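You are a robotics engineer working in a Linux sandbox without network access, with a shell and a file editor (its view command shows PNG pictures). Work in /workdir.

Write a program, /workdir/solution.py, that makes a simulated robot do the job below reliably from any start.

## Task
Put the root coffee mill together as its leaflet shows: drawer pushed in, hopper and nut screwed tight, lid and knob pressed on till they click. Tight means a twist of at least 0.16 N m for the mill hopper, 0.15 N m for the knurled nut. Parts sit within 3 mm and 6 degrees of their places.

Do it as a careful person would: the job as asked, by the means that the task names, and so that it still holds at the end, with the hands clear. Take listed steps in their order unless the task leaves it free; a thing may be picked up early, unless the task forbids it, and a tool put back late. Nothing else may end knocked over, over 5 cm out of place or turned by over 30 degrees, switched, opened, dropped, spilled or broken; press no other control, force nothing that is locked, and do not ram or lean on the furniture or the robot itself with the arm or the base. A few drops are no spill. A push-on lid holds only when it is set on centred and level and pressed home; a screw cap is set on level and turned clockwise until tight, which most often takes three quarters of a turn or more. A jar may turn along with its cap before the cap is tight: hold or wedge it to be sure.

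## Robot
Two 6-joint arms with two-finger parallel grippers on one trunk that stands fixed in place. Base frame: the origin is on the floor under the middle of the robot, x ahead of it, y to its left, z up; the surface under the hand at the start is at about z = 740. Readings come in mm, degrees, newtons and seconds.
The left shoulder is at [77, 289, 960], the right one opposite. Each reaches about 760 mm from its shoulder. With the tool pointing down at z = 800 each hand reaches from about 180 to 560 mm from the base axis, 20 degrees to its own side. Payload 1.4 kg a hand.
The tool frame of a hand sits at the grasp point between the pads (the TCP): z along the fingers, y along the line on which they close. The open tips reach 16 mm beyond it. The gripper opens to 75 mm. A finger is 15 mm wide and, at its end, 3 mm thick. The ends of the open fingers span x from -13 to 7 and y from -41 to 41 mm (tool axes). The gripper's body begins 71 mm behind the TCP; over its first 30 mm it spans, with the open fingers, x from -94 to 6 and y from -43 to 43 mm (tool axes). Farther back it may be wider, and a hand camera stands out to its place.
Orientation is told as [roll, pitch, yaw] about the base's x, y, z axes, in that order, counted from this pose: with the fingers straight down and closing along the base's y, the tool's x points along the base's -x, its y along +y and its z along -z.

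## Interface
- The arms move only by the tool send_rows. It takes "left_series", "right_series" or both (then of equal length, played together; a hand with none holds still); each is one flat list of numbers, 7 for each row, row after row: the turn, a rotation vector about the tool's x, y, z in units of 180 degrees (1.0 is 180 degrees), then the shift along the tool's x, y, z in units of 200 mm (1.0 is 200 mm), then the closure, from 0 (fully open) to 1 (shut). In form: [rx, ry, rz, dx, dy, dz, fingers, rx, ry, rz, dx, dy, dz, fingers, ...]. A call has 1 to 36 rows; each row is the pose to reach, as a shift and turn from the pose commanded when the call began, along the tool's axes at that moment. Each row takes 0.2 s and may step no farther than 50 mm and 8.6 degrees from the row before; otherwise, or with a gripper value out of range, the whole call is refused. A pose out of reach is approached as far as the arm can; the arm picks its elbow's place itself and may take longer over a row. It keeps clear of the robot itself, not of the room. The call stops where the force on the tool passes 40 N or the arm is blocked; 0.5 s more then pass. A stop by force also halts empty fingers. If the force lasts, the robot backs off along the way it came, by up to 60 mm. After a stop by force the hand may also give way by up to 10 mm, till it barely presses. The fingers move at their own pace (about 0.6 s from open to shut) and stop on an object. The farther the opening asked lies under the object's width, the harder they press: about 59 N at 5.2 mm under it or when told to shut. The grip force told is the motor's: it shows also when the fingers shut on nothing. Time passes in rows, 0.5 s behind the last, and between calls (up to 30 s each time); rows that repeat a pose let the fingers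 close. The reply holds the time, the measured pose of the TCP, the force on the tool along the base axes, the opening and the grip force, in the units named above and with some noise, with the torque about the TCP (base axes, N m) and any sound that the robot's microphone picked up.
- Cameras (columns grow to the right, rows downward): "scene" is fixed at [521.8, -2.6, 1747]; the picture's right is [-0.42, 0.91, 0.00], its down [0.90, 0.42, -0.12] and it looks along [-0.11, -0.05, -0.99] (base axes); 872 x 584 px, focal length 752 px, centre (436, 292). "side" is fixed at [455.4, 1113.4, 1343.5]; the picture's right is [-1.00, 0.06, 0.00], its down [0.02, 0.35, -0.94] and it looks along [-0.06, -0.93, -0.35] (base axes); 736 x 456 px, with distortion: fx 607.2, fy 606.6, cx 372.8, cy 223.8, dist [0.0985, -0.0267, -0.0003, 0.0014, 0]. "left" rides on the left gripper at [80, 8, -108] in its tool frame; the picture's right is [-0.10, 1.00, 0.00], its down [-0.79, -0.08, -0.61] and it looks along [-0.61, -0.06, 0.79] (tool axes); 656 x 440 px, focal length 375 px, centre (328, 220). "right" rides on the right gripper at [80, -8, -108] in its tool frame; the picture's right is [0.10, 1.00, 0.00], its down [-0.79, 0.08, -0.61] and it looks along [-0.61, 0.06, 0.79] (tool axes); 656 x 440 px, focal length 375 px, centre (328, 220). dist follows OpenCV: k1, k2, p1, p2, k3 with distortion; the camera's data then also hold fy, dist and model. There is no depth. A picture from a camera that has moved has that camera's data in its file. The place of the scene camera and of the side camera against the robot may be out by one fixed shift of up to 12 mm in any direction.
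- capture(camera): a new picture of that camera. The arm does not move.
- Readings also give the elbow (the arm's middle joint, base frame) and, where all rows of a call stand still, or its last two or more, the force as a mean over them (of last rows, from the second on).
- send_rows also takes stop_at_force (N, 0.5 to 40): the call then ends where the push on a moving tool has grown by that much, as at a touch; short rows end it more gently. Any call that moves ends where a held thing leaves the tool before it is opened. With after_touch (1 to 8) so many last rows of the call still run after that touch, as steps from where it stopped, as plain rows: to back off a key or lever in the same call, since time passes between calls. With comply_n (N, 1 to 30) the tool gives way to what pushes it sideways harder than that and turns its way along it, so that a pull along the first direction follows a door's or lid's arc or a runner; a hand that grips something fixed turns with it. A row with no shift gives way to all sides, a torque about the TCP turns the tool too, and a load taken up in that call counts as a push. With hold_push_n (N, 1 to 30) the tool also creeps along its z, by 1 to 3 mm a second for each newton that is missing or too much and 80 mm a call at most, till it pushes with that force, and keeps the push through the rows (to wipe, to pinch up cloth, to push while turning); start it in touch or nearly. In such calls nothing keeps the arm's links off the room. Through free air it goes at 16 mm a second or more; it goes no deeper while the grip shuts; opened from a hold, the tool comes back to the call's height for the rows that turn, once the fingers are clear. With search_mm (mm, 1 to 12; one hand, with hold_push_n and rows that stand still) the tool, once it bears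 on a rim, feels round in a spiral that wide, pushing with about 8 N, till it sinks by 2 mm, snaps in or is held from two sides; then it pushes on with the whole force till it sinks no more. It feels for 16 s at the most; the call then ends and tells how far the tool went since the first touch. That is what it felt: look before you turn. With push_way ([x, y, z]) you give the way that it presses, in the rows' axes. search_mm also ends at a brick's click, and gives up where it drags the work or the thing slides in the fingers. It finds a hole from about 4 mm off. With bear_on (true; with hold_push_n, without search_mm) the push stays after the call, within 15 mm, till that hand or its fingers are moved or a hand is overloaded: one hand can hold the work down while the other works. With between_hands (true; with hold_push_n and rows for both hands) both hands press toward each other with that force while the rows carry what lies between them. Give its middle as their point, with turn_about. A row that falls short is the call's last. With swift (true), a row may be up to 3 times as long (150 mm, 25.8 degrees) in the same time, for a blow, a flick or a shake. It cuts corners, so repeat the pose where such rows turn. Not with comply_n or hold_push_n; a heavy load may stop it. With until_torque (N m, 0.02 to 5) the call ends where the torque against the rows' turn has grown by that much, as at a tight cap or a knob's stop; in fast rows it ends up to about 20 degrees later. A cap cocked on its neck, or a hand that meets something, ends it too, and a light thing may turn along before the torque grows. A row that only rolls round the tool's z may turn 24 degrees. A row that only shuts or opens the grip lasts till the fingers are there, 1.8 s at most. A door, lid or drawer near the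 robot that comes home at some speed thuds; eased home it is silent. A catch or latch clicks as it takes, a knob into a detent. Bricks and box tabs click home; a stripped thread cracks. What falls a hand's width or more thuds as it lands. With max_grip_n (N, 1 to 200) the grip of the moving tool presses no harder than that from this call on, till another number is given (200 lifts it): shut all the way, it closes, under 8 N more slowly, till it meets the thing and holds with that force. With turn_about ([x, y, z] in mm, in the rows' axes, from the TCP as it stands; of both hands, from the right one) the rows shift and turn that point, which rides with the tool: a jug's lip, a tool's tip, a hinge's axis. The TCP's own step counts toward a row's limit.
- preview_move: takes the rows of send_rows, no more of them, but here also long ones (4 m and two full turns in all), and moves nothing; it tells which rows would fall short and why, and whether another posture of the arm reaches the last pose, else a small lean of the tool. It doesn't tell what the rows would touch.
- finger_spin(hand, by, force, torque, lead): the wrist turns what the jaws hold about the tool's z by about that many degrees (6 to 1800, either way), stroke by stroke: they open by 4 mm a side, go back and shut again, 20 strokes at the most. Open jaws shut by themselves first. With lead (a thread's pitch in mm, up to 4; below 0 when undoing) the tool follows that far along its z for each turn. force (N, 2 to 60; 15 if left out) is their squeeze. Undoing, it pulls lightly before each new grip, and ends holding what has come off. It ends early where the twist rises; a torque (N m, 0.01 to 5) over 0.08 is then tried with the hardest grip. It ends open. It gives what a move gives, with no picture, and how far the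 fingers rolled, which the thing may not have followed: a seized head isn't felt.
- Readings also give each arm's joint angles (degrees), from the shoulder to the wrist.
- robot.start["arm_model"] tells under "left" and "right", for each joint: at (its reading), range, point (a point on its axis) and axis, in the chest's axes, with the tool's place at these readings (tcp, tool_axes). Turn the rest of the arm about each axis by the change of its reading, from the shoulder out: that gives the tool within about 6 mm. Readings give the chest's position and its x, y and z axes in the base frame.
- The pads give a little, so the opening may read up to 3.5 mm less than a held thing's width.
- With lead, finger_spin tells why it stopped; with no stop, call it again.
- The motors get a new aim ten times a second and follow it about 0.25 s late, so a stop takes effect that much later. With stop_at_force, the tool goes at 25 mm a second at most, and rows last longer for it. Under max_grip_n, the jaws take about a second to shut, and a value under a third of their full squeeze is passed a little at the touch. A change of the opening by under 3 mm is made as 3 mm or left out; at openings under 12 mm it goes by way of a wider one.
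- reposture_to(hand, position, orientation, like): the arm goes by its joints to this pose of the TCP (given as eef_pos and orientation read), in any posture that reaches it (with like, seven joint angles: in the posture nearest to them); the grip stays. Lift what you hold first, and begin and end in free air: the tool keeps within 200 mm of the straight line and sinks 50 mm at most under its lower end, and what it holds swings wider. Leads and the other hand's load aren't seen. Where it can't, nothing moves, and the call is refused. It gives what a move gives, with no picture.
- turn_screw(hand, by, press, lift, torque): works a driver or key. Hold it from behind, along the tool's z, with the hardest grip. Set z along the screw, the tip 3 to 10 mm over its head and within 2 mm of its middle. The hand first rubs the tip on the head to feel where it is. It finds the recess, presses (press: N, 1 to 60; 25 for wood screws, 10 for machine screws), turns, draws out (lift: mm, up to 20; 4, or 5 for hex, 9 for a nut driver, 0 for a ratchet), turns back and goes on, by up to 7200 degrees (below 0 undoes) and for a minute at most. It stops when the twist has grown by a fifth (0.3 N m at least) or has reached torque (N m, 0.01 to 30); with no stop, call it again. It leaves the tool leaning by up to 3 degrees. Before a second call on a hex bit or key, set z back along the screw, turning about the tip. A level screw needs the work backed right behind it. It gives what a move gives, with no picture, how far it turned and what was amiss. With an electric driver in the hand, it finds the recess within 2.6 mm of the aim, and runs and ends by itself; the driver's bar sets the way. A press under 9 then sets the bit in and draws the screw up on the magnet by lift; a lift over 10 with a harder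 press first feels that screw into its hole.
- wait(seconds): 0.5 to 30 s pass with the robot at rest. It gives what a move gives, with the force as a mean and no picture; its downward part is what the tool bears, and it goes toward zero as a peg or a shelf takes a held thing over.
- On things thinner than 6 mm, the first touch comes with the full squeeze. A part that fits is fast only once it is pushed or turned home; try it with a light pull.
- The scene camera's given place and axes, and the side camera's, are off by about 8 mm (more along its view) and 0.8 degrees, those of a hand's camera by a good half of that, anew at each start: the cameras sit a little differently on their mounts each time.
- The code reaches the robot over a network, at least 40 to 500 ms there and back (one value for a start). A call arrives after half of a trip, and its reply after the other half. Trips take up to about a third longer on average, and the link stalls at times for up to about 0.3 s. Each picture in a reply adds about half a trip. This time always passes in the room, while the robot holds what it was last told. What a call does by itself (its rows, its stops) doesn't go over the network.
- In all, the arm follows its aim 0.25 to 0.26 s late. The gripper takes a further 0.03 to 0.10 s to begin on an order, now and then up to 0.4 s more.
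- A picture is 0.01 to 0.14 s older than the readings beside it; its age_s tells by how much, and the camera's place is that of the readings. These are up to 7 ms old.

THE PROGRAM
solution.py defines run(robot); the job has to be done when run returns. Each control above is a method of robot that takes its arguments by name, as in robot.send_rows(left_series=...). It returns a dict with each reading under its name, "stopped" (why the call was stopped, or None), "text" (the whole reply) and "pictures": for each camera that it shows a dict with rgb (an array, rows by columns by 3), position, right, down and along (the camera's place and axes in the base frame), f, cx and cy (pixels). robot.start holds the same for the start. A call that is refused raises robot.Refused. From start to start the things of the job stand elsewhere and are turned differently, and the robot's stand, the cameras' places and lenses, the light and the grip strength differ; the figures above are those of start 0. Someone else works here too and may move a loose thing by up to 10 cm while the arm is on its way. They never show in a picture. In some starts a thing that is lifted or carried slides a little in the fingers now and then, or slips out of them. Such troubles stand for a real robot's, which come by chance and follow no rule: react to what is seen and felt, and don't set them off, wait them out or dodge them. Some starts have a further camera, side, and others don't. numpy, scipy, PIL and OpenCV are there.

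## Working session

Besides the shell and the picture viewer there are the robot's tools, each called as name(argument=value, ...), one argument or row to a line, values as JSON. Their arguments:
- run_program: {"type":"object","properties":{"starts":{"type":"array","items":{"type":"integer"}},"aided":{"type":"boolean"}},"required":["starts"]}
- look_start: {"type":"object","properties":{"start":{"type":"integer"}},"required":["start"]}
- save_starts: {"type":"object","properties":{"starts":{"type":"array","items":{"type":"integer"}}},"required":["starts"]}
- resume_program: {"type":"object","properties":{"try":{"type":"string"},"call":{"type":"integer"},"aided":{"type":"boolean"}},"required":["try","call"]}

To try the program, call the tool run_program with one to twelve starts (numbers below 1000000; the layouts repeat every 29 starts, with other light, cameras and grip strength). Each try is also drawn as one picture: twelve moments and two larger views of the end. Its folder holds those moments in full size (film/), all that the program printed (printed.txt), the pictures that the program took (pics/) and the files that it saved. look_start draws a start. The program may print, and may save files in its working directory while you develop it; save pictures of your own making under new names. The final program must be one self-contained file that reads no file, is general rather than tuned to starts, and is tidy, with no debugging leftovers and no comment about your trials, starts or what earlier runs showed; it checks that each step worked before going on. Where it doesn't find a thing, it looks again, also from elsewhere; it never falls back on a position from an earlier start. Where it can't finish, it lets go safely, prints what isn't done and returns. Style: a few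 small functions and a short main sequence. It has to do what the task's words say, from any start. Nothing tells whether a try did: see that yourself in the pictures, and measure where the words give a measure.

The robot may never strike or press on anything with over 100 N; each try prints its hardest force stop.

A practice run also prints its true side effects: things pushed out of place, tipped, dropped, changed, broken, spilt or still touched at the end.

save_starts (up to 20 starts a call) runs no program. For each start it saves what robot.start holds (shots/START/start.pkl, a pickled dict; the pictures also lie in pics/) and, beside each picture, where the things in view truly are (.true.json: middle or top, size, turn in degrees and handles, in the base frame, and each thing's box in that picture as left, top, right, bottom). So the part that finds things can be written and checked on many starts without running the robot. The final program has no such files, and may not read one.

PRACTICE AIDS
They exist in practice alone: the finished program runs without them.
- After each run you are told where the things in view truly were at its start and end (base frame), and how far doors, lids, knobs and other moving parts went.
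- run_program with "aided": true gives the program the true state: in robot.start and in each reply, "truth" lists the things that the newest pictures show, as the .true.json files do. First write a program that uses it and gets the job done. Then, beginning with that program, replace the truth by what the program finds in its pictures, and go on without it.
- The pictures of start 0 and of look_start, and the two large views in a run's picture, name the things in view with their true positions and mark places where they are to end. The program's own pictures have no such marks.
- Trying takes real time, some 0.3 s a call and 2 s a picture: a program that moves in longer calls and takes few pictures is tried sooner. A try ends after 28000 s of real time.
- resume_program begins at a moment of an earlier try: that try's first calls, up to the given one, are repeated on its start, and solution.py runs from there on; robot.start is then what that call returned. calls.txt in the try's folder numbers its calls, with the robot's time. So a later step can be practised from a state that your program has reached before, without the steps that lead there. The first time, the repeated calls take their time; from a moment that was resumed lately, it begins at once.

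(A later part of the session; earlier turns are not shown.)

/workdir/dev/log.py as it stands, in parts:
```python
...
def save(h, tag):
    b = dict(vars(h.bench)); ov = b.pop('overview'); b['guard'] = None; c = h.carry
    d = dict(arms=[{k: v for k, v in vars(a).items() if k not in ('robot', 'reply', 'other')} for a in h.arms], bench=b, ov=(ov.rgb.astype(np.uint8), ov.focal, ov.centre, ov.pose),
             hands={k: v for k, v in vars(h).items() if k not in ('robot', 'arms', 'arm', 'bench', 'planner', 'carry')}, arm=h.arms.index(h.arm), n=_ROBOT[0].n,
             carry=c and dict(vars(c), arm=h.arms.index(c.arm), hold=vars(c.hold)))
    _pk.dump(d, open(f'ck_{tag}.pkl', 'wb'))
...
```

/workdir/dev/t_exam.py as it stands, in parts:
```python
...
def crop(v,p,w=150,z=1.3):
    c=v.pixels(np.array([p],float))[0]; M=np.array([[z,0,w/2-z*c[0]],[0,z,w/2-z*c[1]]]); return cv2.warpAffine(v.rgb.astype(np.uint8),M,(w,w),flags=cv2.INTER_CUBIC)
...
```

run_program(
  starts=[319,324,329,334,339,344,349,354,359,364,369,374],
  aided=false,
)

```text
start 319: the program ran to its end; ended at 1939 s after 636 calls; force stops 0; side effects: none; picture: runs/060_start319/film.png
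truly, at the start (base frame, mm): mill drawer middle [452.0, 117.0, 758.0], turned -143.0 degrees; burr spindle middle [376.0, -180.0, 794.0], turned -166.0 degrees; ring burr middle [597.0, -118.0, 748.0], turned 80.0 degrees; spacer ring middle [425.0, 39.0, 744.0], turned -42.0 degrees; mill crank middle [332.0, 39.0, 753.0], turned 14.0 degrees; mill hopper middle [651.0, -40.0, 765.0], turned -172.0 degrees; hopper lid middle [403.0, -62.0, 749.0], turned -170.0 degrees; knurled nut middle [280.0, -126.0, 748.0], turned 88.0 degrees; crank knob middle [581.0, 102.0, 754.0], turned -159.0 degrees; spindle block middle [376.0, -180.0, 748.0], turned -166.0 degrees; roof peg middle [181.0, -380.0, 760.0], turned -135.0 degrees; leaf drying tray middle [65.0, -305.0, 751.0], turned -135.0 degrees; peg block middle [164.0, -397.0, 751.0], turned -135.0 degrees; roof peg middle [147.0, -414.0, 760.0], turned -135.0 degrees; coffee mill leaflet middle [665.0, -279.0, 873.0], turned -131.0 degrees; root coffee carton middle [627.0, 278.0, 750.0], turned -38.0 degrees
truly, at the end (base frame, mm): mill drawer middle [480.0, -97.0, 770.0], turned -135.0 degrees; burr spindle middle [493.0, -111.0, 856.0], turned 38.0 degrees; ring burr middle [493.0, -111.0, 828.0], turned 126.0 degrees; spacer ring middle [493.0, -111.0, 887.0], turned -64.0 degrees; mill crank middle [470.0, -134.0, 906.0], turned -135.0 degrees; mill hopper middle [493.0, -111.0, 845.0], turned -79.0 degrees; hopper lid middle [493.0, -111.0, 874.0], turned 145.0 degrees; knurled nut middle [492.0, -112.0, 909.0], turned -46.0 degrees; crank knob middle [447.0, -158.0, 915.0], turned -128.0 degrees; roof peg middle [147.0, -414.0, 760.0], turned -135.0 degrees; root drying tray middle [83.0, -507.0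, 751.0], turned -135.0 degrees; vent cowl middle [206.0, -475.0, 755.0], turned -135.0 degrees; roof peg middle [181.0, -380.0, 760.0], turned -135.0 degrees; peg block middle [164.0, -397.0, 751.0], turned -135.0 degrees; leaf drying tray middle [65.0, -305.0, 751.0], turned -135.0 degrees; drying safe leaflet middle [156.0, -863.0, 873.0], turned -135.0 degrees
truly, parts that move: yellow mailer right inner wall turns from 90 (shut) to 0 (open) degrees: 0 at the start, 0 to 0 on the way, 0 at the end; yellow mailer right wall top turns from 90 (shut) to 0 (open) degrees: 0 at the start, 0 to 0 on the way, 0 at the end; yellow mailer right lid wing turns from 90 (shut) to 0 (open) degrees: 0 at the start, 0 to 0 on the way, 0 at the end
The mill is put together.

start 324: the program ran to its end; ended at 1851 s after 653 calls; force stops 0; side effects: none; picture: runs/060_start324/film.png
truly, at the start (base frame, mm): mill drawer middle [527.0, 46.0, 758.0], turned 173.0 degrees; burr spindle middle [398.0, -218.0, 794.0], turned -137.0 degrees; ring burr middle [291.0, -146.0, 748.0], turned 138.0 degrees; spacer ring middle [447.0, -375.0, 744.0], turned -132.0 degrees; mill crank middle [417.0, -294.0, 753.0], turned 63.0 degrees; mill hopper middle [661.0, -66.0, 765.0], turned 131.0 degrees; hopper lid middle [430.0, -78.0, 749.0], turned 52.0 degrees; knurled nut middle [618.0, -115.0, 748.0], turned -143.0 degrees; crank knob middle [321.0, -235.0, 754.0], turned 76.0 degrees; roof peg middle [216.0, -416.0, 760.0], turned -135.0 degrees; spindle block middle [398.0, -218.0, 748.0], turned -137.0 degrees; peg block middle [199.0, -433.0, 751.0], turned -135.0 degrees; roof peg middle [182.0, -450.0, 760.0], turned -135.0 degrees; leaf drying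 tray middle [100.0, -341.0, 751.0], turned -135.0 degrees; vent cowl middle [242.0, -511.0, 755.0], turned -135.0 degrees; root drying tray middle [118.0, -542.0, 751.0], turned -135.0 degrees
truly, at the end (base frame, mm): mill drawer middle [515.0, -133.0, 770.0], turned -135.0 degrees; burr spindle middle [528.0, -147.0, 856.0], turned 38.0 degrees; ring burr middle [528.0, -147.0, 828.0], turned 106.0 degrees; spacer ring middle [528.0, -146.0, 887.0], turned -123.0 degrees; mill crank middle [505.0, -170.0, 905.0], turned -135.0 degrees; mill hopper middle [528.0, -146.0, 845.0], turned -60.0 degrees; hopper lid middle [528.0, -146.0, 874.0], turned 35.0 degrees; knurled nut middle [527.0, -147.0, 909.0], turned 9.0 degrees; crank knob middle [482.0, -193.0, 915.0], turned 89.0 degrees; roof peg middle [182.0, -450.0, 760.0], turned -135.0 degrees; root drying tray middle [118.0, -542.0, 751.0], turned -135.0 degrees; roof peg middle [216.0, -416.0, 760.0], turned -135.0 degrees; vent cowl middle [242.0, -511.0, 755.0], turned -135.0 degrees; peg block middle [199.0, -433.0, 751.0], turned -135.0 degrees; flower drying tray middle [-6.0, -447.0, 751.0], turned -135.0 degrees; leaf drying tray middle [100.0, -341.0, 751.0], turned -135.0 degrees
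truly, parts that move: yellow mailer right inner wall turns from 90 (shut) to 0 (open) degrees: 0 at the start, 0 to 0 on the way, 0 at the end; yellow mailer right wall top turns from 90 (shut) to 0 (open) degrees: 0 at the start, 0 to 0 on the way, 0 at the end; yellow mailer right back ear turns from 90 (shut) to 0 (open) degrees: 0 at the start, 0 to 0 on the way, 0 at the end
The mill is put together.

start 329: the program ran to its end; ended at 1702 s after 617 calls; force stops 0; side effects: none; picture: runs/060_start329/film.png
truly, at the start (base frame, mm): mill drawer middle [295.0, 358.0, 758.0], turned 93.0 degrees; burr spindle middle [428.0, 176.0, 794.0], turned -95.0 degrees; ring burr middle [258.0, 455.0, 748.0], turned 98.0 degrees; spacer ring middle [266.0, 167.0, 744.0], turned 129.0 degrees; mill crank middle [318.0, 99.0, 753.0], turned 96.0 degrees; mill hopper middle [457.0, 469.0, 765.0], turned 106.0 degrees; hopper lid middle [452.0, 17.0, 749.0], turned 161.0 degrees; knurled nut middle [372.0, 478.0, 748.0], turned -122.0 degrees; crank knob middle [523.0, 306.0, 754.0], turned 98.0 degrees; root drying tray middle [417.0, -250.0, 751.0], turned -90.0 degrees; flower drying tray middle [262.0, -270.0, 751.0], turned -90.0 degrees; roof peg middle [397.0, -139.0, 760.0], turned -90.0 degrees; vent cowl middle [482.0, -140.0, 755.0], turned -90.0 degrees; peg block middle [397.0, -115.0, 751.0], turned -90.0 degrees; roof peg middle [397.0, -91.0, 760.0], turned -90.0 degrees; leaf drying tray middle [262.0, -120.0, 751.0], turned -90.0 degrees
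truly, at the end (base frame, mm): mill drawer middle [408.0, 320.0, 770.0], turned -90.0 degrees; burr spindle middle [427.0, 320.0, 856.0], turned -6.0 degrees; ring burr middle [428.0, 320.0, 828.0], turned 98.0 degrees; spacer ring middle [427.0, 320.0, 887.0], turned -170.0 degrees; mill crank middle [427.0, 287.0, 905.0], turned -89.0 degrees; mill hopper middle [427.0, 320.0, 845.0], turned -131.0 degrees; hopper lid middle [427.0, 320.0, 874.0], turned -169.0 degrees; knurled nut middle [427.0, 319.0, 909.0], turned -96.0 degrees; crank knob middle [428.0, 254.0, 915.0], turned 129.0 degrees; safe roof middle [272.0, -655.0, 757.0], turned -90.0 degrees; root coffee carton middle [247.0, 690.0, 750.0], turned 7.0 degrees; flower drying tray middle [262.0, -270.0, 751.0], turned -90.0 degrees; mesh screen middle [457.0, -631.0, 799.0], turned 0.0 degrees
truly, parts that move: yellow mailer right inner wall turns from 90 (shut) to 0 (open) degrees: 0 at the start, 0 to 0 on the way, 0 at the end; yellow mailer right wall top turns from 90 (shut) to 0 (open) degrees: 0 at the start, 0 to 0 on the way, 0 at the end; yellow mailer right outer wall turns from 90 (shut) to 0 (open) degrees: -0 at the start, -0 to -0 on the way, -0 at the end
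The mill is put together.

start 334: the program ran to its end; ended at 2319 s after 762 calls; force stops 0; side effects: none; picture: runs/060_start334/film.png
truly, at the start (base frame, mm): mill drawer middle [379.0, 461.0, 758.0], turned -116.0 degrees; burr spindle middle [590.0, 156.0, 794.0], turned -70.0 degrees; ring burr middle [510.0, 206.0, 748.0], turned -54.0 degrees; spacer ring middle [469.0, 41.0, 744.0], turned -35.0 degrees; mill crank middle [546.0, 496.0, 753.0], turned 44.0 degrees; mill hopper middle [426.0, 258.0, 765.0], turned 34.0 degrees; hopper lid middle [334.0, 142.0, 749.0], turned 31.0 degrees; knurled nut middle [342.0, 326.0, 748.0], turned 60.0 degrees; crank knob middle [648.0, 395.0, 754.0], turned -72.0 degrees; leaf drying tray middle [362.0, -120.0, 751.0], turned -90.0 degrees; roof peg middle [497.0, -91.0, 760.0], turned -90.0 degrees; roof peg middle [497.0, -139.0, 760.0], turned -90.0 degrees; peg block middle [497.0, -115.0, 751.0], turned -90.0 degrees; flower drying tray middle [362.0, -270.0, 751.0], turned -90.0 degrees; vent cowl middle [582.0, -140.0, 755.0], turned -90.0 degrees; spindle block middle [590.0, 156.0, 748.0], turned -70.0 degrees
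truly, at the end (base frame, mm): mill drawer middle [508.0, 321.0, 770.0], turned -90.0 degrees; burr spindle middle [527.0, 320.0, 856.0], turned 170.0 degrees; ring burr middle [528.0, 320.0, 828.0], turned -54.0 degrees; spacer ring middle [527.0, 320.0, 887.0], turned -14.0 degrees; mill crank middle [526.0, 287.0, 905.0], turned -93.0 degrees; mill hopper middle [527.0, 320.0, 845.0], turned 157.0 degrees; hopper lid middle [527.0, 320.0, 874.0], turned 62.0 degrees; knurled nut middle [527.0, 319.0, 909.0], turned -84.0 degrees; crank knob middle [524.0, 254.0, 915.0], turned -73.0 degrees; root coffee carton middle [347.0, 690.0, 750.0], turned 7.0 degrees; safe roof middle [372.0, -655.0, 757.0], turned -90.0 degrees
truly, parts that move: yellow mailer right inner wall turns from 90 (shut) to 0 (open) degrees: 0 at the start, 0 to 0 on the way, 0 at the end; yellow mailer right wall top turns from 90 (shut) to 0 (open) degrees: 0 at the start, 0 to 0 on the way, 0 at the end; yellow mailer right outer wall turns from 90 (shut) to 0 (open) degrees: -0 at the start, -0 to -0 on the way, -0 at the end; yellow mailer right front ear turns from 90 (shut) to 0 (open) degrees: -0 at the start, -0 to -0 on the way, -0 at the end; yellow mailer right back ear turns from 90 (shut) to 0 (open) degrees: 0 at the start, 0 to 0 on the way, 0 at the end
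The mill is put together.

start 339: the program ran to its end; ended at 2391 s after 599 calls; force stops 18, the hardest at 48 N; side effects: none; picture: runs/060_start339/film.png
truly, at the start (base frame, mm): mill drawer middle [507.0, 41.0, 758.0], turned -159.0 degrees; burr spindle middle [413.0, -245.0, 794.0], turned -140.0 degrees; ring burr middle [334.0, -356.0, 748.0], turned -112.0 degrees; spacer ring middle [184.0, -105.0, 744.0], turned 13.0 degrees; mill crank middle [388.0, 83.0, 753.0], turned -128.0 degrees; mill hopper middle [624.0, -2.0, 765.0], turned 138.0 degrees; hopper lid middle [240.0, -166.0, 749.0], turned -69.0 degrees; knurled nut middle [703.0, -45.0, 748.0], turned -21.0 degrees; crank knob middle [381.0, -65.0, 754.0], turned -165.0 degrees; spindle block middle [413.0, -245.0, 748.0], turned -140.0 degrees; roof peg middle [181.0, -380.0, 760.0], turned -135.0 degrees; peg block middle [164.0, -397.0, 751.0], turned -135.0 degrees; roof peg middle [147.0, -414.0, 760.0], turned -135.0 degrees; vent cowl middle [206.0, -475.0, 755.0], turned -135.0 degrees; leaf drying tray middle [65.0, -305.0, 751.0], turned -135.0 degrees; coffee mill leaflet middle [602.0, -357.0, 873.0], turned -132.0 degrees
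truly, at the end (base frame, mm): mill drawer middle [479.0, -98.0, 770.0], turned -135.0 degrees; burr spindle middle [493.0, -111.0, 856.0], turned -135.0 degrees; ring burr middle [492.0, -111.0, 828.0], turned -67.0 degrees; spacer ring middle [184.0, -105.0, 744.0], turned 13.0 degrees; mill crank middle [388.0, 83.0, 753.0], turned -128.0 degrees; mill hopper middle [493.0, -111.0, 845.0], turned -69.0 degrees; hopper lid middle [164.0, -157.0, 749.0], turned -68.0 degrees; knurled nut middle [703.0, -45.0, 748.0], turned -21.0 degrees; crank knob middle [313.0, -126.0, 754.0], turned -164.0 degrees; roof peg middle [147.0, -414.0, 760.0], turned -135.0 degrees; vent cowl middle [206.0, -475.0, 755.0], turned -135.0 degrees; root drying tray middle [83.0, -507.0, 751.0], turned -135.0 degrees; roof peg middle [181.0, -380.0, 760.0], turned -135.0 degrees; peg block middle [164.0, -397.0, 751.0], turned -135.0 degrees; leaf drying tray middle [65.0, -305.0, 751.0], turned -135.0 degrees; drying safe leaflet middle [156.0, -863.0, 873.0], turned -135.0 degrees
truly, parts that move: yellow mailer right inner wall turns from 90 (shut) to 0 (open) degrees: 0 at the start, 0 to 0 on the way, 0 at the end; yellow mailer right wall top turns from 90 (shut) to 0 (open) degrees: 0 at the start, 0 to 0 on the way, 0 at the end; yellow mailer right back ear turns from 90 (shut) to 0 (open) degrees: 0 at the start, 0 to 0 on the way, 0 at the end
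s body); the commanded pose is now the measured one
Trouble with the lid: the right arm did not arrive: stopped in row 19 (right hand): the force on the tool passed its limit at 40 N (the readings are from after the stop) (hand on the robot's body); the commanded pose is now the measured one
Trouble with the lid: the right arm did not arrive: stopped in row 18 (right hand): the force on the tool passed its limit at 42 N (the readings are from after the stop) (hand on the robot's body); the commanded pose is now the measured one
Trouble with the lid: the right arm did not arrive: stopped in row 19 (right hand): the force on the tool passed its limit at 41 N (the readings are from after the stop) (hand on the robot's body); the commanded pose is now the measured one
Trouble with the lid: the right arm did not arrive: stopped in row 18 (right hand): the force on the tool passed its limit at 43 N (the readings are from after the stop) (hand on the robot's body); the commanded pose is now the measured one
Trouble with the lid: the right arm did not arrive: stopped in row 19 (right hand): the force on the tool passed its limit at 48 N (the readings are from after the stop) (hand on the robot's body); the commanded pose is now the measured one
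Trouble with the lid: the right arm did not arrive: stopped in row 18 (right hand): the force on the tool passed its limit at 44 N (the readings are from after the stop) (hand on the robot's body); the commanded pose is now the measured one
Trouble with the lid: the right arm did not arrive: stopped in row 4 (right hand): the force on the tool passed its limit at 41 N (the readings are from after the stop) (hand on the robot's body); the commanded pose is now the measured one
Trouble with the lid: the right arm did not arrive: stopped in row 3 (right hand): the force on the tool passed its limit at 42 N (the readings are from after the stop) (hand on the robot's body); the commanded pose is now the measured one
Trouble with the lid: the right arm did not arrive: stopped in row 18 (right hand): the force on the tool passed its limit at 42 N (the readings are from after the stop) (hand on the robot's body); the commanded pose is now the measured one
Trouble with the lid: the right arm did not arrive: stopped in row 18 (right hand): the force on the tool passed its limit at 43 N (the readings are from after the stop) (hand on the robot's body); the commanded pose is now the measured one
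Not done: lid, spacer, crank, nut, knob

start 344: the program ran to its end; ended at 2190 s after 674 calls; force stops 0; side effects: none; picture: runs/060_start344/film.png
truly, at the start (base frame, mm): mill drawer middle [573.0, 75.0, 758.0], turned 0.0 degrees; burr spindle middle [409.0, -311.0, 794.0], turned -168.0 degrees; ring burr middle [372.0, -85.0, 748.0], turned -81.0 degrees; spacer ring middle [327.0, -36.0, 744.0], turned -11.0 degrees; mill crank middle [307.0, -382.0, 753.0], turned -89.0 degrees; mill hopper middle [483.0, -25.0, 765.0], turned 72.0 degrees; hopper lid middle [348.0, -233.0, 749.0], turned 74.0 degrees; knurled nut middle [593.0, -78.0, 748.0], turned 49.0 degrees; crank knob middle [451.0, 131.0, 754.0], turned -95.0 degrees; spindle block middle [409.0, -311.0, 748.0], turned -168.0 degrees; roof peg middle [146.0, -416.0, 760.0], turned -135.0 degrees; coffee mill leaflet middle [620.0, -372.0, 873.0], turned -142.0 degrees; peg block middle [129.0, -433.0, 751.0], turned -135.0 degrees; vent cowl middle [171.0, -511.0, 755.0], turned -135.0 degrees; leaf drying tray middle [30.0, -341.0, 751.0], turned -135.0 degrees; root coffee carton middle [592.0, 243.0, 750.0], turned -38.0 degrees
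truly, at the end (base frame, mm): mill drawer middle [445.0, -133.0, 770.0], turned -135.0 degrees; burr spindle middle [457.0, -147.0, 856.0], turned 38.0 degrees; ring burr middle [458.0, -146.0, 828.0], turned -127.0 degrees; spacer ring middle [457.0, -147.0, 887.0], turned -19.0 degrees; mill crank middle [434.0, -170.0, 905.0], turned -134.0 degrees; mill hopper middle [457.0, -146.0, 845.0], turned -165.0 degrees; hopper lid middle [457.0, -146.0, 874.0], turned 89.0 degrees; knurled nut middle [457.0, -147.0, 909.0], turned 170.0 degrees; crank knob middle [411.0, -193.0, 915.0], turned -121.0 degrees; vent cowl middle [171.0, -511.0, 755.0], turned -135.0 degrees; roof peg middle [146.0, -416.0, 760.0], turned -135.0 degrees; peg block middle [129.0, -433.0, 751.0], turned -135.0 degrees; root drying tray middle [47.0, -542.0, 751.0], turned -135.0 degrees; leaf drying tray middle [30.0, -341.0, 751.0], turned -135.0 degrees; flower drying tray middle [-76.0, -447.0, 751.0], turned -135.0 degrees; drying safe leaflet middle [121.0, -899.0, 873.0], turned -135.0 degrees
truly, parts that move: yellow mailer right inner wall turns from 90 (shut) to 0 (open) degrees: 0 at the start, 0 to 0 on the way, 0 at the end; yellow mailer right wall top turns from 90 (shut) to 0 (open) degrees: 0 at the start, 0 to 0 on the way, 0 at the end; yellow mailer right outer wall turns from 90 (shut) to 0 (open) degrees: -0 at the start, -0 to -0 on the way, -0 at the end; yellow mailer right back ear turns from 90 (shut) to 0 (open) degrees: 0 at the start, 0 to 0 on the way, 0 at the end; yellow mailer right front ear turns from 90 (shut) to 0 (open) degrees: -0 at the start, -0 to -0 on the way, -0 at the end; yellow mailer right lid wing turns from 90 (shut) to 0 (open) degrees: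 0 at the start, 0 to 0 on the way, 0 at the end
The mill is put together.

start 349: the program ran to its end; ended at 1998 s after 712 calls; force stops 0; side effects: none; picture: runs/060_start349/film.png
truly, at the start (base frame, mm): mill drawer middle [339.0, 186.0, 758.0], turned -129.0 degrees; burr spindle middle [550.0, -151.0, 794.0], turned -86.0 degrees; ring burr middle [532.0, 205.0, 748.0], turned -170.0 degrees; spacer ring middle [426.0, -133.0, 744.0], turned 165.0 degrees; mill crank middle [390.0, -3.0, 753.0], turned 105.0 degrees; mill hopper middle [639.0, -28.0, 765.0], turned 43.0 degrees; hopper lid middle [307.0, -96.0, 749.0], turned 22.0 degrees; knurled nut middle [455.0, 136.0, 748.0], turned 28.0 degrees; crank knob middle [598.0, 131.0, 754.0], turned -83.0 degrees; leaf drying tray middle [362.0, -420.0, 751.0], turned -90.0 degrees; root coffee carton middle [347.0, 390.0, 750.0], turned 7.0 degrees; flower drying tray middle [362.0, -570.0, 751.0], turned -90.0 degrees; roof peg middle [497.0, -439.0, 760.0], turned -90.0 degrees; roof peg middle [497.0, -391.0, 760.0], turned -90.0 degrees; peg block middle [497.0, -415.0, 751.0], turned -90.0 degrees; wrapped soap middle [492.0, 395.0, 749.0], turned -5.0 degrees
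truly, at the end (base frame, mm): mill drawer middle [508.0, 21.0, 770.0], turned -90.0 degrees; burr spindle middle [527.0, 20.0, 856.0], turned 172.0 degrees; ring burr middle [527.0, 20.0, 828.0], turned 175.0 degrees; spacer ring middle [527.0, 20.0, 888.0], turned 179.0 degrees; mill crank middle [527.0, -13.0, 905.0], turned -90.0 degrees; mill hopper middle [527.0, 20.0, 845.0], turned -143.0 degrees; hopper lid middle [527.0, 20.0, 874.0], turned 50.0 degrees; knurled nut middle [527.0, 19.0, 909.0], turned -126.0 degrees; crank knob middle [526.0, -46.0, 915.0], turned -10.0 degrees; yellow mailer right front ear middle [321.0, 571.0, 741.0], turned to -0.0 degrees (shut 90.0, open 0.0); flower drying tray middle [362.0, -570.0, 751.0], turned -90.0 degrees; leaf drying tray middle [362.0, -420.0, 751.0], turned -90.0 degrees; root coffee carton middle [347.0, 390.0, 750.0], turned 7.0 degrees; yellow mailer front wall middle [320.0, 690.0, 741.0], turned to 0.0 degrees (shut 90.0, open 0.0); yellow mailer right wall top middle [405.0, 527.0, 741.0], turned to 0.0 degrees (shut 90.0, open 0.0); yellow mailer right inner wall middle [405.0, 494.0, 741.0], turned to 0.0 degrees (shut 90.0, open 0.0)
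truly, parts that move: yellow mailer right front ear turns from 90 (shut) to 0 (open) degrees: -0 at the start, -0 to -0 on the way, -0 at the end; yellow mailer front wall turns from 90 (shut) to 0 (open) degrees: 0 at the start, 0 to 0 on the way, 0 at the end; yellow mailer right wall top turns from 90 (shut) to 0 (open) degrees: 0 at the start, 0 to 0 on the way, 0 at the end; yellow mailer right inner wall turns from 90 (shut) to 0 (open) degrees: 0 at the start, 0 to 0 on the way, 0 at the end; yellow mailer right outer wall turns from 90 (shut) to 0 (open) degrees: -0 at the start, -0 to -0 on the way, -0 at the end; yellow mailer right back ear turns from 90 (shut) to 0 (open) degrees: 0 at the start, 0 to 0 on the way, 0 at the end
The mill is put together.

start 354: the program ran to its end; ended at 1960 s after 677 calls; force stops 0; side effects: none; picture: runs/060_start354/film.png
truly, at the start (base frame, mm): mill drawer middle [681.0, -57.0, 758.0], turned 60.0 degrees; burr spindle middle [438.0, -216.0, 794.0], turned -113.0 degrees; ring burr middle [376.0, -274.0, 748.0], turned 104.0 degrees; spacer ring middle [398.0, -96.0, 744.0], turned 28.0 degrees; mill crank middle [322.0, -118.0, 753.0], turned -92.0 degrees; mill hopper middle [624.0, -173.0, 765.0], turned 139.0 degrees; hopper lid middle [480.0, 31.0, 749.0], turned 112.0 degrees; knurled nut middle [324.0, -10.0, 748.0], turned 157.0 degrees; crank knob middle [581.0, 18.0, 754.0], turned -86.0 degrees; spindle block middle [438.0, -216.0, 748.0], turned -113.0 degrees; roof peg middle [181.0, -380.0, 760.0], turned -135.0 degrees; peg block middle [164.0, -397.0, 751.0], turned -135.0 degrees; vent cowl middle [206.0, -475.0, 755.0], turned -135.0 degrees; leaf drying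 tray middle [65.0, -305.0, 751.0], turned -135.0 degrees; coffee mill leaflet middle [720.0, -305.0, 873.0], turned -132.0 degrees; root drying tray middle [83.0, -507.0, 751.0], turned -135.0 degrees
truly, at the end (base frame, mm): mill drawer middle [480.0, -97.0, 770.0], turned -135.0 degrees; burr spindle middle [493.0, -111.0, 856.0], turned -53.0 degrees; ring burr middle [493.0, -111.0, 828.0], turned 134.0 degrees; spacer ring middle [493.0, -111.0, 887.0], turned 59.0 degrees; mill crank middle [470.0, -134.0, 905.0], turned -135.0 degrees; mill hopper middle [493.0, -111.0, 845.0], turned -83.0 degrees; hopper lid middle [493.0, -111.0, 874.0], turned 83.0 degrees; knurled nut middle [492.0, -111.0, 909.0], turned 147.0 degrees; crank knob middle [446.0, -157.0, 915.0], turned -86.0 degrees; root drying tray middle [83.0, -507.0, 751.0], turned -135.0 degrees; vent cowl middle [206.0, -475.0, 755.0], turned -135.0 degrees; roof peg middle [181.0, -380.0, 760.0], turned -135.0 degrees; peg block middle [164.0, -397.0, 751.0], turned -135.0 degrees; leaf drying tray middle [65.0, -305.0, 751.0], turned -135.0 degrees; drying safe leaflet middle [156.0, -863.0, 873.0], turned -135.0 degrees
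truly, parts that move: yellow mailer right inner wall turns from 90 (shut) to 0 (open) degrees: 0 at the start, 0 to 0 on the way, 0 at the end; yellow mailer right wall top turns from 90 (shut) to 0 (open) degrees: 0 at the start, 0 to 0 on the way, 0 at the end; yellow mailer right lid wing turns from 90 (shut) to 0 (open) degrees: 0 at the start, 0 to 0 on the way, 0 at the end; yellow mailer right back ear turns from 90 (shut) to 0 (open) degrees: 0 at the start, 0 to 0 on the way, 0 at the end; yellow mailer right outer wall turns from 90 (shut) to 0 (open) degrees: -0 at the start, -0 to -0 on the way, -0 at the end
The mill is put together.

start 359: the program ran to its end; ended at 1818 s after 570 calls; force stops 0; side effects: none; picture: runs/060_start359/film.png
truly, at the start (base frame, mm): mill drawer middle [221.0, 458.0, 758.0], turned -149.0 degrees; burr spindle middle [522.0, 223.0, 794.0], turned -102.0 degrees; ring burr middle [207.0, 267.0, 748.0], turned 170.0 degrees; spacer ring middle [438.0, 241.0, 744.0], turned 128.0 degrees; mill crank middle [322.0, 142.0, 753.0], turned -36.0 degrees; mill hopper middle [351.0, 480.0, 765.0], turned 114.0 degrees; hopper lid middle [302.0, 258.0, 749.0], turned 152.0 degrees; knurled nut middle [568.0, 518.0, 748.0], turned 160.0 degrees; crank knob middle [447.0, 492.0, 754.0], turned -160.0 degrees; root drying tray middle [417.0, -200.0, 751.0], turned -90.0 degrees; flower drying tray middle [262.0, -220.0, 751.0], turned -90.0 degrees; roof peg middle [397.0, -89.0, 760.0], turned -90.0 degrees; vent cowl middle [482.0, -90.0, 755.0], turned -90.0 degrees; peg block middle [397.0, -65.0, 751.0], turned -90.0 degrees; roof peg middle [397.0, -41.0, 760.0], turned -90.0 degrees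; mesh screen middle [457.0, -581.0, 799.0], turned 0.0 degrees
truly, at the end (base frame, mm): mill drawer middle [408.0, 369.0, 770.0], turned -90.0 degrees; burr spindle middle [427.0, 370.0, 856.0], turned 171.0 degrees; ring burr middle [427.0, 370.0, 828.0], turned -73.0 degrees; spacer ring middle [427.0, 370.0, 887.0], turned 165.0 degrees; mill crank middle [427.0, 337.0, 905.0], turned -91.0 degrees; mill hopper middle [427.0, 370.0, 845.0], turned -138.0 degrees; hopper lid middle [427.0, 370.0, 874.0], turned -161.0 degrees; knurled nut middle [427.0, 369.0, 909.0], turned -21.0 degrees; crank knob middle [426.0, 304.0, 915.0], turned 169.0 degrees; safe roof middle [272.0, -605.0, 757.0], turned -90.0 degrees; root coffee carton middle [247.0, 740.0, 750.0], turned 7.0 degrees; mesh screen middle [457.0, -581.0, 799.0], turned 0.0 degrees
truly, parts that move: yellow mailer right inner wall turns from 90 (shut) to 0 (open) degrees: 0 at the start, 0 to 0 on the way, 0 at the end; yellow mailer right wall top turns from 90 (shut) to 0 (open) degrees: 0 at the start, 0 to 0 on the way, 0 at the end
Trouble with the crank: the left arm did not arrive: stopped in row 5 (left hand): the held thing left the tool; the commanded pose is now the measured one
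The mill is put together.

start 364: the program ran to its end; ended at 1855 s after 633 calls; force stops 0; side effects: none; picture: runs/060_start364/film.png
truly, at the start (base frame, mm): mill drawer middle [495.0, 37.0, 758.0], turned 101.0 degrees; burr spindle middle [484.0, -286.0, 794.0], turned -132.0 degrees; ring burr middle [684.0, -82.0, 748.0], turned 38.0 degrees; spacer ring middle [520.0, -222.0, 744.0], turned -95.0 degrees; mill crank middle [348.0, -206.0, 753.0], turned -39.0 degrees; mill hopper middle [585.0, -163.0, 765.0], turned 81.0 degrees; hopper lid middle [212.0, -116.0, 749.0], turned 84.0 degrees; knurled nut middle [361.0, 91.0, 748.0], turned 46.0 degrees; crank knob middle [421.0, 136.0, 754.0], turned 129.0 degrees; vent cowl middle [206.0, -475.0, 755.0], turned -135.0 degrees; roof peg middle [147.0, -414.0, 760.0], turned -135.0 degrees; roof peg middle [181.0, -380.0, 760.0], turned -135.0 degrees; peg block middle [164.0, -397.0, 751.0], turned -135.0 degrees; root drying tray middle [83.0, -507.0, 751.0], turned -135.0 degrees; leaf drying tray middle [65.0, -305.0, 751.0], turned -135.0 degrees; spindle block middle [484.0, -286.0, 748.0], turned -132.0 degrees
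truly, at the end (base frame, mm): mill drawer middle [480.0, -97.0, 770.0], turned -135.0 degrees; burr spindle middle [493.0, -111.0, 856.0], turned 127.0 degrees; ring burr middle [493.0, -111.0, 828.0], turned 82.0 degrees; spacer ring middle [492.0, -111.0, 888.0], turned -108.0 degrees; mill crank middle [470.0, -134.0, 905.0], turned -135.0 degrees; mill hopper middle [493.0, -111.0, 845.0], turned -89.0 degrees; hopper lid middle [493.0, -111.0, 874.0], turned -67.0 degrees; knurled nut middle [492.0, -112.0, 909.0], turned -135.0 degrees; crank knob middle [446.0, -157.0, 915.0], turned 100.0 degrees; roof peg middle [147.0, -414.0, 760.0], turned -135.0 degrees; vent cowl middle [206.0, -475.0, 755.0], turned -135.0 degrees; root drying tray middle [83.0, -507.0, 751.0], turned -135.0 degrees; roof peg middle [181.0, -380.0, 760.0], turned -135.0 degrees; peg block middle [164.0, -397.0, 751.0], turned -135.0 degrees; leaf drying tray middle [65.0, -305.0, 751.0], turned -135.0 degrees; drying safe leaflet middle [156.0, -863.0, 873.0], turned -135.0 degrees
truly, parts that move: yellow mailer right inner wall turns from 90 (shut) to 0 (open) degrees: 0 at the start, 0 to 0 on the way, 0 at the end; yellow mailer right lid wing turns from 90 (shut) to 0 (open) degrees: 0 at the start, 0 to 0 on the way, 0 at the end; yellow mailer right wall top turns from 90 (shut) to 0 (open) degrees: 0 at the start, 0 to 0 on the way, 0 at the end; yellow mailer right back ear turns from 90 (shut) to 0 (open) degrees: 0 at the start, 0 to 0 on the way, 0 at the end; yellow mailer right front ear turns from 90 (shut) to 0 (open) degrees: -0 at the start, -0 to -0 on the way, -0 at the end; yellow mailer right outer wall turns from 90 (shut) to 0 (open) degrees: -0 at the start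, -0 to -0 on the way, -0 at the end
The mill is put together.

start 369: the program ran to its end; ended at 1921 s after 640 calls; force stops 0; side effects: none; picture: runs/060_start369/film.png
truly, at the start (base frame, mm): mill drawer middle [369.0, 71.0, 758.0], turned -146.0 degrees; burr spindle middle [473.0, -233.0, 794.0], turned -125.0 degrees; ring burr middle [221.0, -218.0, 748.0], turned 55.0 degrees; spacer ring middle [376.0, -78.0, 744.0], turned -161.0 degrees; mill crank middle [462.0, 5.0, 753.0], turned 149.0 degrees; mill hopper middle [594.0, -7.0, 765.0], turned 152.0 degrees; hopper lid middle [324.0, -276.0, 749.0], turned 154.0 degrees; knurled nut middle [556.0, -179.0, 748.0], turned 13.0 degrees; crank knob middle [292.0, -16.0, 754.0], turned 25.0 degrees; spindle block middle [473.0, -233.0, 748.0], turned -125.0 degrees; roof peg middle [181.0, -380.0, 760.0], turned -135.0 degrees; peg block middle [164.0, -397.0, 751.0], turned -135.0 degrees; roof peg middle [147.0, -414.0, 760.0], turned -135.0 degrees; vent cowl middle [206.0, -475.0, 755.0], turned -135.0 degrees; leaf drying tray middle [65.0, -305.0, 751.0], turned -135.0 degrees; coffee mill leaflet middle [667.0, -286.0, 873.0], turned -135.0 degrees
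truly, at the end (base frame, mm): mill drawer middle [480.0, -97.0, 770.0], turned -135.0 degrees; burr spindle middle [493.0, -111.0, 856.0], turned -53.0 degrees; ring burr middle [493.0, -111.0, 828.0], turned 28.0 degrees; spacer ring middle [493.0, -111.0, 887.0], turned -171.0 degrees; mill crank middle [469.0, -134.0, 905.0], turned -136.0 degrees; mill hopper middle [493.0, -111.0, 845.0], turned -55.0 degrees; hopper lid middle [493.0, -111.0, 874.0], turned 168.0 degrees; knurled nut middle [492.0, -112.0, 909.0], turned 8.0 degrees; crank knob middle [446.0, -157.0, 915.0], turned -21.0 degrees; roof peg middle [147.0, -414.0, 760.0], turned -135.0 degrees; vent cowl middle [206.0, -475.0, 755.0], turned -135.0 degrees; root drying tray middle [83.0, -507.0, 751.0], turned -135.0 degrees; roof peg middle [181.0, -380.0, 760.0], turned -135.0 degrees; peg block middle [164.0, -397.0, 751.0], turned -135.0 degrees; leaf drying tray middle [65.0, -305.0, 751.0], turned -135.0 degrees; drying safe leaflet middle [156.0, -863.0, 873.0], turned -135.0 degrees
truly, parts that move: yellow mailer right inner wall turns from 90 (shut) to 0 (open) degrees: 0 at the start, 0 to 0 on the way, 0 at the end; yellow mailer right wall top turns from 90 (shut) to 0 (open) degrees: 0 at the start, 0 to 0 on the way, 0 at the end; yellow mailer right back ear turns from 90 (shut) to 0 (open) degrees: 0 at the start, 0 to 0 on the way, 0 at the end
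Trouble with the nut: the nut has shifted in the fingers
The mill is put together.

start 374: the program ran to its end; ended at 2086 s after 658 calls; force stops 0; side effects: none; picture: runs/060_start374/film.png
truly, at the start (base frame, mm): mill drawer middle [542.0, 2.0, 758.0], turned -119.0 degrees; burr spindle middle [404.0, -223.0, 794.0], turned -133.0 degrees; ring burr middle [314.0, -61.0, 748.0], turned -160.0 degrees; spacer ring middle [451.0, -189.0, 744.0], turned 63.0 degrees; mill crank middle [395.0, 70.0, 753.0], turned 44.0 degrees; mill hopper middle [644.0, -111.0, 765.0], turned 50.0 degrees; hopper lid middle [496.0, -297.0, 749.0], turned 121.0 degrees; knurled nut middle [442.0, -20.0, 748.0], turned 106.0 degrees; crank knob middle [638.0, 63.0, 754.0], turned -108.0 degrees; spindle block middle [404.0, -223.0, 748.0], turned -133.0 degrees; roof peg middle [181.0, -380.0, 760.0], turned -135.0 degrees; peg block middle [164.0, -397.0, 751.0], turned -135.0 degrees; roof peg middle [147.0, -414.0, 760.0], turned -135.0 degrees; leaf drying tray middle [65.0, -305.0, 751.0], turned -135.0 degrees; vent cowl middle [206.0, -475.0, 755.0], turned -135.0 degrees
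truly, at the end (base frame, mm): mill drawer middle [479.0, -98.0, 770.0], turned -135.0 degrees; burr spindle middle [493.0, -111.0, 856.0], turned 38.0 degrees; ring burr middle [493.0, -111.0, 828.0], turned -175.0 degrees; spacer ring middle [493.0, -111.0, 887.0], turned 47.0 degrees; mill crank middle [470.0, -134.0, 905.0], turned -135.0 degrees; mill hopper middle [493.0, -111.0, 845.0], turned 159.0 degrees; hopper lid middle [493.0, -111.0, 874.0], turned 151.0 degrees; knurled nut middle [492.0, -112.0, 909.0], turned -131.0 degrees; crank knob middle [446.0, -157.0, 915.0], turned -76.0 degrees; roof peg middle [147.0, -414.0, 760.0], turned -135.0 degrees; root drying tray middle [83.0, -507.0, 751.0], turned -135.0 degrees; vent cowl middle [206.0, -475.0, 755.0], turned -135.0 degrees; roof peg middle [181.0, -380.0, 760.0], turned -135.0 degrees; peg block middle [164.0, -397.0, 751.0], turned -135.0 degrees; leaf drying tray middle [65.0, -305.0, 751.0], turned -135.0 degrees; drying safe leaflet middle [156.0, -863.0, 873.0], turned -135.0 degrees
truly, parts that move: yellow mailer right inner wall turns from 90 (shut) to 0 (open) degrees: 0 at the start, 0 to 0 on the way, 0 at the end; yellow mailer right wall top turns from 90 (shut) to 0 (open) degrees: 0 at the start, 0 to 0 on the way, 0 at the end
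The mill is put together.
```

```bash
cd /workdir; cmp solution.py /tmp/sol_060.py && echo "solution.py is the tested plain build"; ls runs/060_start339; cut -c1-230 runs/060_start339/printed.txt; for s in 319 324 329 334 344 349 354 359 364 369 374; do echo $s $(cut -c1-120 runs/060_start$s/printed.txt); done
```

```text
solution.py is the tested plain build
calls.txt
film
film.png
pics
printed.txt
solution.py
Trouble with the lid: a pose is out of reach of the left arm
Trouble with the lid: the lid was not found
Trouble with the lid: the right arm did not arrive: stopped in row 12 (right hand): the force on the tool passed its limit at 43 N (the readings are from after the stop) (hand on the robot's body); the commanded pose is now the me
Trouble with the lid: the right arm did not arrive: stopped in row 12 (right hand): the force on the tool passed its limit at 44 N (the readings are from after the stop) (hand on the robot's body); the commanded pose is now the me
Trouble with the lid: the right arm did not arrive: stopped in row 3 (right hand): the force on the tool passed its limit at 41 N (the readings are from after the stop) (hand on the robot's body); the commanded pose is now the mea
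Trouble with the lid: the right arm did not arrive: stopped in row 18 (right hand): the force on the tool passed its limit at 43 N (the readings are from after the stop) (hand on the robot's body); the commanded pose is now the me
Trouble with the lid: the right arm did not arrive: stopped in row 19 (right hand): the force on the tool passed its limit at 42 N (the readings are from after the stop) (hand on the robot's body); the commanded pose is now the me
Trouble with the lid: the right arm did not arrive: stopped in row 18 (right hand): the force on the tool passed its limit at 43 N (the readings are from after the stop) (hand on the robot's body); the commanded pose is now the me
Trouble with the lid: the right arm did not arrive: stopped in row 4 (right hand): the force on the tool passed its limit at 40 N (the readings are from after the stop) (hand on the robot's body); the commanded pose is now the mea
Trouble with the lid: the right arm did not arrive: stopped in row 19 (right hand): the force on the tool passed its limit at 42 N (the readings are from after the stop) (hand on the robot's body); the commanded pose is now the me
Trouble with the lid: the right arm did not arrive: stopped in row 19 (right hand): the force on the tool passed its limit at 40 N (the readings are from after the stop) (hand on the robot's body); the commanded pose is now the me
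Trouble with the lid: the right arm did not arrive: stopped in row 18 (right hand): the force on the tool passed its limit at 42 N (the readings are from after the stop) (hand on the robot's body); the commanded pose is now the me
Trouble with the lid: the right arm did not arrive: stopped in row 19 (right hand): the force on the tool passed its limit at 41 N (the readings are from after the stop) (hand on the robot's body); the commanded pose is now the me
Trouble with the lid: the right arm did not arrive: stopped in row 18 (right hand): the force on the tool passed its limit at 43 N (the readings are from after the stop) (hand on the robot's body); the commanded pose is now the me
Trouble with the lid: the right arm did not arrive: stopped in row 19 (right hand): the force on the tool passed its limit at 48 N (the readings are from after the stop) (hand on the robot's body); the commanded pose is now the me
Trouble with the lid: the right arm did not arrive: stopped in row 18 (right hand): the force on the tool passed its limit at 44 N (the readings are from after the stop) (hand on the robot's body); the commanded pose is now the me
Trouble with the lid: the right arm did not arrive: stopped in row 4 (right hand): the force on the tool passed its limit at 41 N (the readings are from after the stop) (hand on the robot's body); the commanded pose is now the mea
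Trouble with the lid: the right arm did not arrive: stopped in row 3 (right hand): the force on the tool passed its limit at 42 N (the readings are from after the stop) (hand on the robot's body); the commanded pose is now the mea
Trouble with the lid: the right arm did not arrive: stopped in row 18 (right hand): the force on the tool passed its limit at 42 N (the readings are from after the stop) (hand on the robot's body); the commanded pose is now the me
Trouble with the lid: the right arm did not arrive: stopped in row 18 (right hand): the force on the tool passed its limit at 43 N (the readings are from after the stop) (hand on the robot's body); the commanded pose is now the me
Not done: lid, spacer, crank, nut, knob
319 The mill is put together.
324 The mill is put together.
329 The mill is put together.
334 The mill is put together.
344 The mill is put together.
349 The mill is put together.
354 The mill is put together.
359 Trouble with the crank: the left arm did not arrive: stopped in row 5 (left hand): the held thing left the tool; the com The mill is put together.
364 The mill is put together.
369 Trouble with the nut: the nut has shifted in the fingers The mill is put together.
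374 The mill is put together.
```

View /workdir/runs/060_start339/film.png

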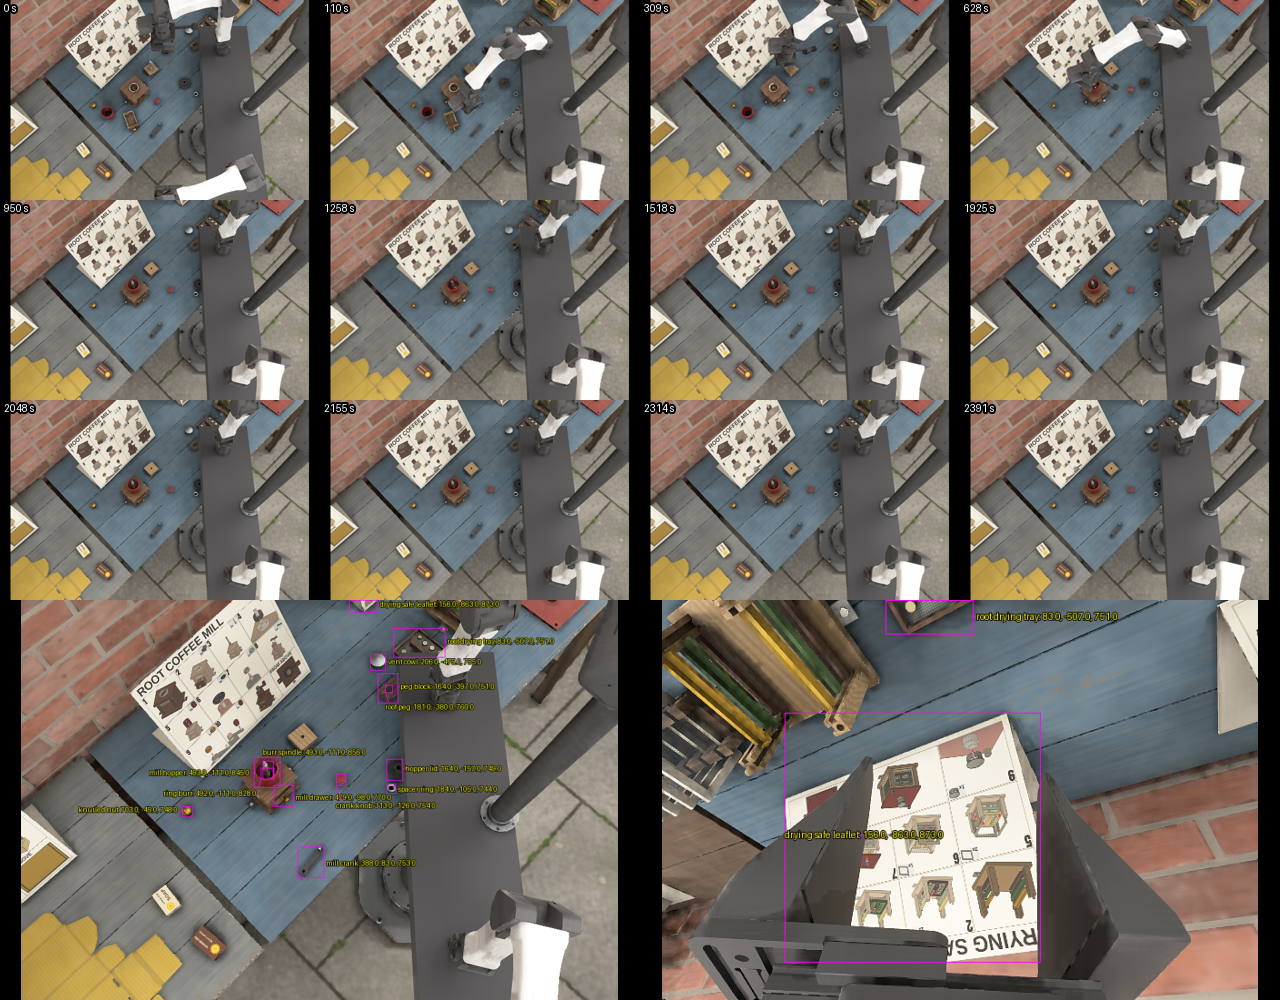

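```bash
cd /workdir; ls -l --time-style=full-iso runs/060_start*/printed.txt runs/060_start*/solution.py | awk '{print substr($7,1,8),$9}'; head -3 runs/060_start339/calls.txt | cut -c1-200; awk '$0 ~ /./' runs/060_start339/calls.txt | sed -n '235,330p' | cut -c1-150; ls runs/060_start339/pics | grep -c png; ls runs/060_start339/pics | grep "scene.png" | tr '\n' ' '; ls runs/060_start339/film
```

```text
06:35:24 runs/060_start319/printed.txt
05:54:18 runs/060_start319/solution.py
06:35:03 runs/060_start324/printed.txt
05:54:18 runs/060_start324/solution.py
06:35:08 runs/060_start329/printed.txt
05:54:18 runs/060_start329/solution.py
06:47:53 runs/060_start334/printed.txt
05:54:17 runs/060_start334/solution.py
06:33:44 runs/060_start339/printed.txt
05:54:37 runs/060_start339/solution.py
06:39:53 runs/060_start344/printed.txt
05:54:37 runs/060_start344/solution.py
06:38:16 runs/060_start349/printed.txt
05:54:38 runs/060_start349/solution.py
06:38:30 runs/060_start354/printed.txt
05:54:55 runs/060_start354/solution.py
06:35:37 runs/060_start359/printed.txt
05:54:55 runs/060_start359/solution.py
06:35:03 runs/060_start364/printed.txt
05:54:55 runs/060_start364/solution.py
06:37:06 runs/060_start369/printed.txt
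05:54:38 runs/060_start369/solution.py
06:38:49 runs/060_start374/printed.txt
05:54:52 runs/060_start374/solution.py
1 0.3 s capture
2 7.7 s send_rows
3 8.1 s capture
235 808.2 s capture
236 812.0 s send_rows
237 819.0 s send_rows
238 819.4 s capture
239 825.6 s send_rows
240 826.0 s capture
241 832.0 s send_rows
242 832.4 s capture
243 838.0 s send_rows
244 838.5 s capture
245 844.8 s send_rows
246 845.2 s capture
247 851.5 s send_rows
248 851.9 s capture
249 854.2 s send_rows
250 859.9 s send_rows
251 860.3 s capture
252 862.6 s send_rows
253 867.7 s send_rows
254 868.1 s capture
255 875.5 s send_rows
256 875.9 s capture
257 881.4 s send_rows
258 881.8 s capture
259 891.0 s send_rows
260 893.3 s send_rows
261 894.6 s send_rows
262 903.1 s send_rows
263 905.8 s send_rows
264 906.2 s capture
265 917.7 s send_rows
266 918.1 s capture
267 937.3 s send_rows
268 937.6 s capture
269 946.9 s send_rows
270 949.2 s send_rows
271 949.6 s capture
272 950.2 s capture
273 952.0 s send_rows
274 960.4 s send_rows
275 963.2 s send_rows
276 963.6 s capture
277 972.4 s send_rows
278 975.3 s send_rows
279 976.6 s send_rows
280 985.2 s send_rows
281 987.9 s send_rows
282 988.3 s capture
283 999.7 s send_rows
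284 1000.1 s capture
285 1020.8 s send_rows
286 1021.2 s capture
287 1023.4 s send_rows
288 1027.5 s send_rows
289 1027.9 s capture
290 1029.7 s send_rows
291 1034.2 s send_rows
292 1042.3 s send_rows
293 1044.8 s send_rows
294 1045.2 s capture
295 1077.8 s send_rows
296 1080.9 s send_rows
297 1081.3 s capture
298 1090.5 s send_rows
299 1093.6 s send_rows
300 1094.0 s capture
301 1094.6 s capture
302 1096.5 s send_rows
303 1104.8 s send_rows
304 1107.5 s send_rows
305 1107.8 s capture
306 1116.7 s send_rows
307 1119.5 s send_rows
308 1120.8 s send_rows
309 1129.4 s send_rows
310 1132.1 s send_rows
311 1132.5 s capture
312 1144.1 s send_rows
313 1144.5 s capture
314 1167.1 s send_rows
315 1169.4 s send_rows
316 1177.7 s send_rows
317 1180.7 s send_rows
318 1181.1 s capture
319 1190.3 s send_rows
320 1193.2 s send_rows
321 1193.6 s capture
322 1194.2 s capture
323 1196.1 s send_rows
324 1204.5 s send_rows
325 1207.4 s send_rows
326 1207.8 s capture
327 1216.8 s send_rows
328 1219.7 s send_rows
329 1221.0 s send_rows
330 1229.7 s send_rows
179
000_scene.png 007_scene.png 270_scene.png 271_scene.png 316_scene.png 317_scene.png 340_scene.png 346_scene.png 347_scene.png 368_scene.png 369_scene.png 423_scene.png 424_scene.png 449_scene.png 493_scene.png 502_scene.png 512_scene.png 522_scene.png 531_scene.png 540_scene.png 550_scene.png 560_scene.png 569_scene.png 578_scene.png 587_scene.png 596_scene.png 605_scene.png 614_scene.png 624_scene.png 634_scene.png 643_scene.png 652_scene.png 00_0s.png
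01_110s.png
02_309s.png
03_628s.png
04_950s.png
05_1258s.png
06_1518s.png
07_1925s.png
08_2048s.png
09_2155s.png
10_2314s.png
11_2391s.png
```

```bash
cd /workdir; python3 - <<'E'
import numpy as np
R={319:((493,-111),-135,(447,-158),-135),324:((528,-146.5),-135,(482,-193),-135),329:((427.3,320),-90,(428,254),-89),334:((527.3,320),-90,(524,254),-93),
344:((457.3,-146.5),-135,(411,-193),-134),349:((527,20),-90,(526,-46),-90),354:((493,-111),-135,(446,-157),-135),359:((427,370),-90,(426,304),-91),
364:((493,-111),-135,(446,-157),-135),369:((493,-111),-135,(446,-157),-136),374:((493,-111),-135,(446,-157),-135)}
for s,(c,a,k,ca) in R.items():
    d=lambda ang: np.linalg.norm(np.array(c)+66*np.array([np.cos(np.radians(ang)),np.sin(np.radians(ang))])-k)
    print(s,'crank off',ca-a,'deg; knob from leaflet direction %.1f mm; from its pin %.1f mm'%(d(a),d(ca)))
E
python3 - <<'E'
from PIL import Image
ims=[Image.open(f'/workdir/runs/060_start{s}/film.png').crop((0,600,640,1000)).resize((480,300)) for s in (319,324,329,334,344,349,354,359,364,369,374)]
W=Image.new('RGB',(1920,900))
for i,m in enumerate(ims): W.paste(m,(480*(i%4),300*(i//4)))
W.save('/tmp/ends.png')
E
```

```text
319 crank off 0 deg; knob from leaflet direction 0.7 mm; from its pin 0.7 mm
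324 crank off 0 deg; knob from leaflet direction 0.7 mm; from its pin 0.7 mm
329 crank off 1 deg; knob from leaflet direction 0.7 mm; from its pin 0.5 mm
334 crank off -3 deg; knob from leaflet direction 3.3 mm; from its pin 0.2 mm
344 crank off 1 deg; knob from leaflet direction 0.4 mm; from its pin 1.1 mm
349 crank off 0 deg; knob from leaflet direction 1.0 mm; from its pin 1.0 mm
354 crank off 0 deg; knob from leaflet direction 0.7 mm; from its pin 0.7 mm
359 crank off -1 deg; knob from leaflet direction 1.0 mm; from its pin 0.2 mm
364 crank off 0 deg; knob from leaflet direction 0.7 mm; from its pin 0.7 mm
369 crank off -1 deg; knob from leaflet direction 0.7 mm; from its pin 0.5 mm
374 crank off 0 deg; knob from leaflet direction 0.7 mm; from its pin 0.7 mm
```

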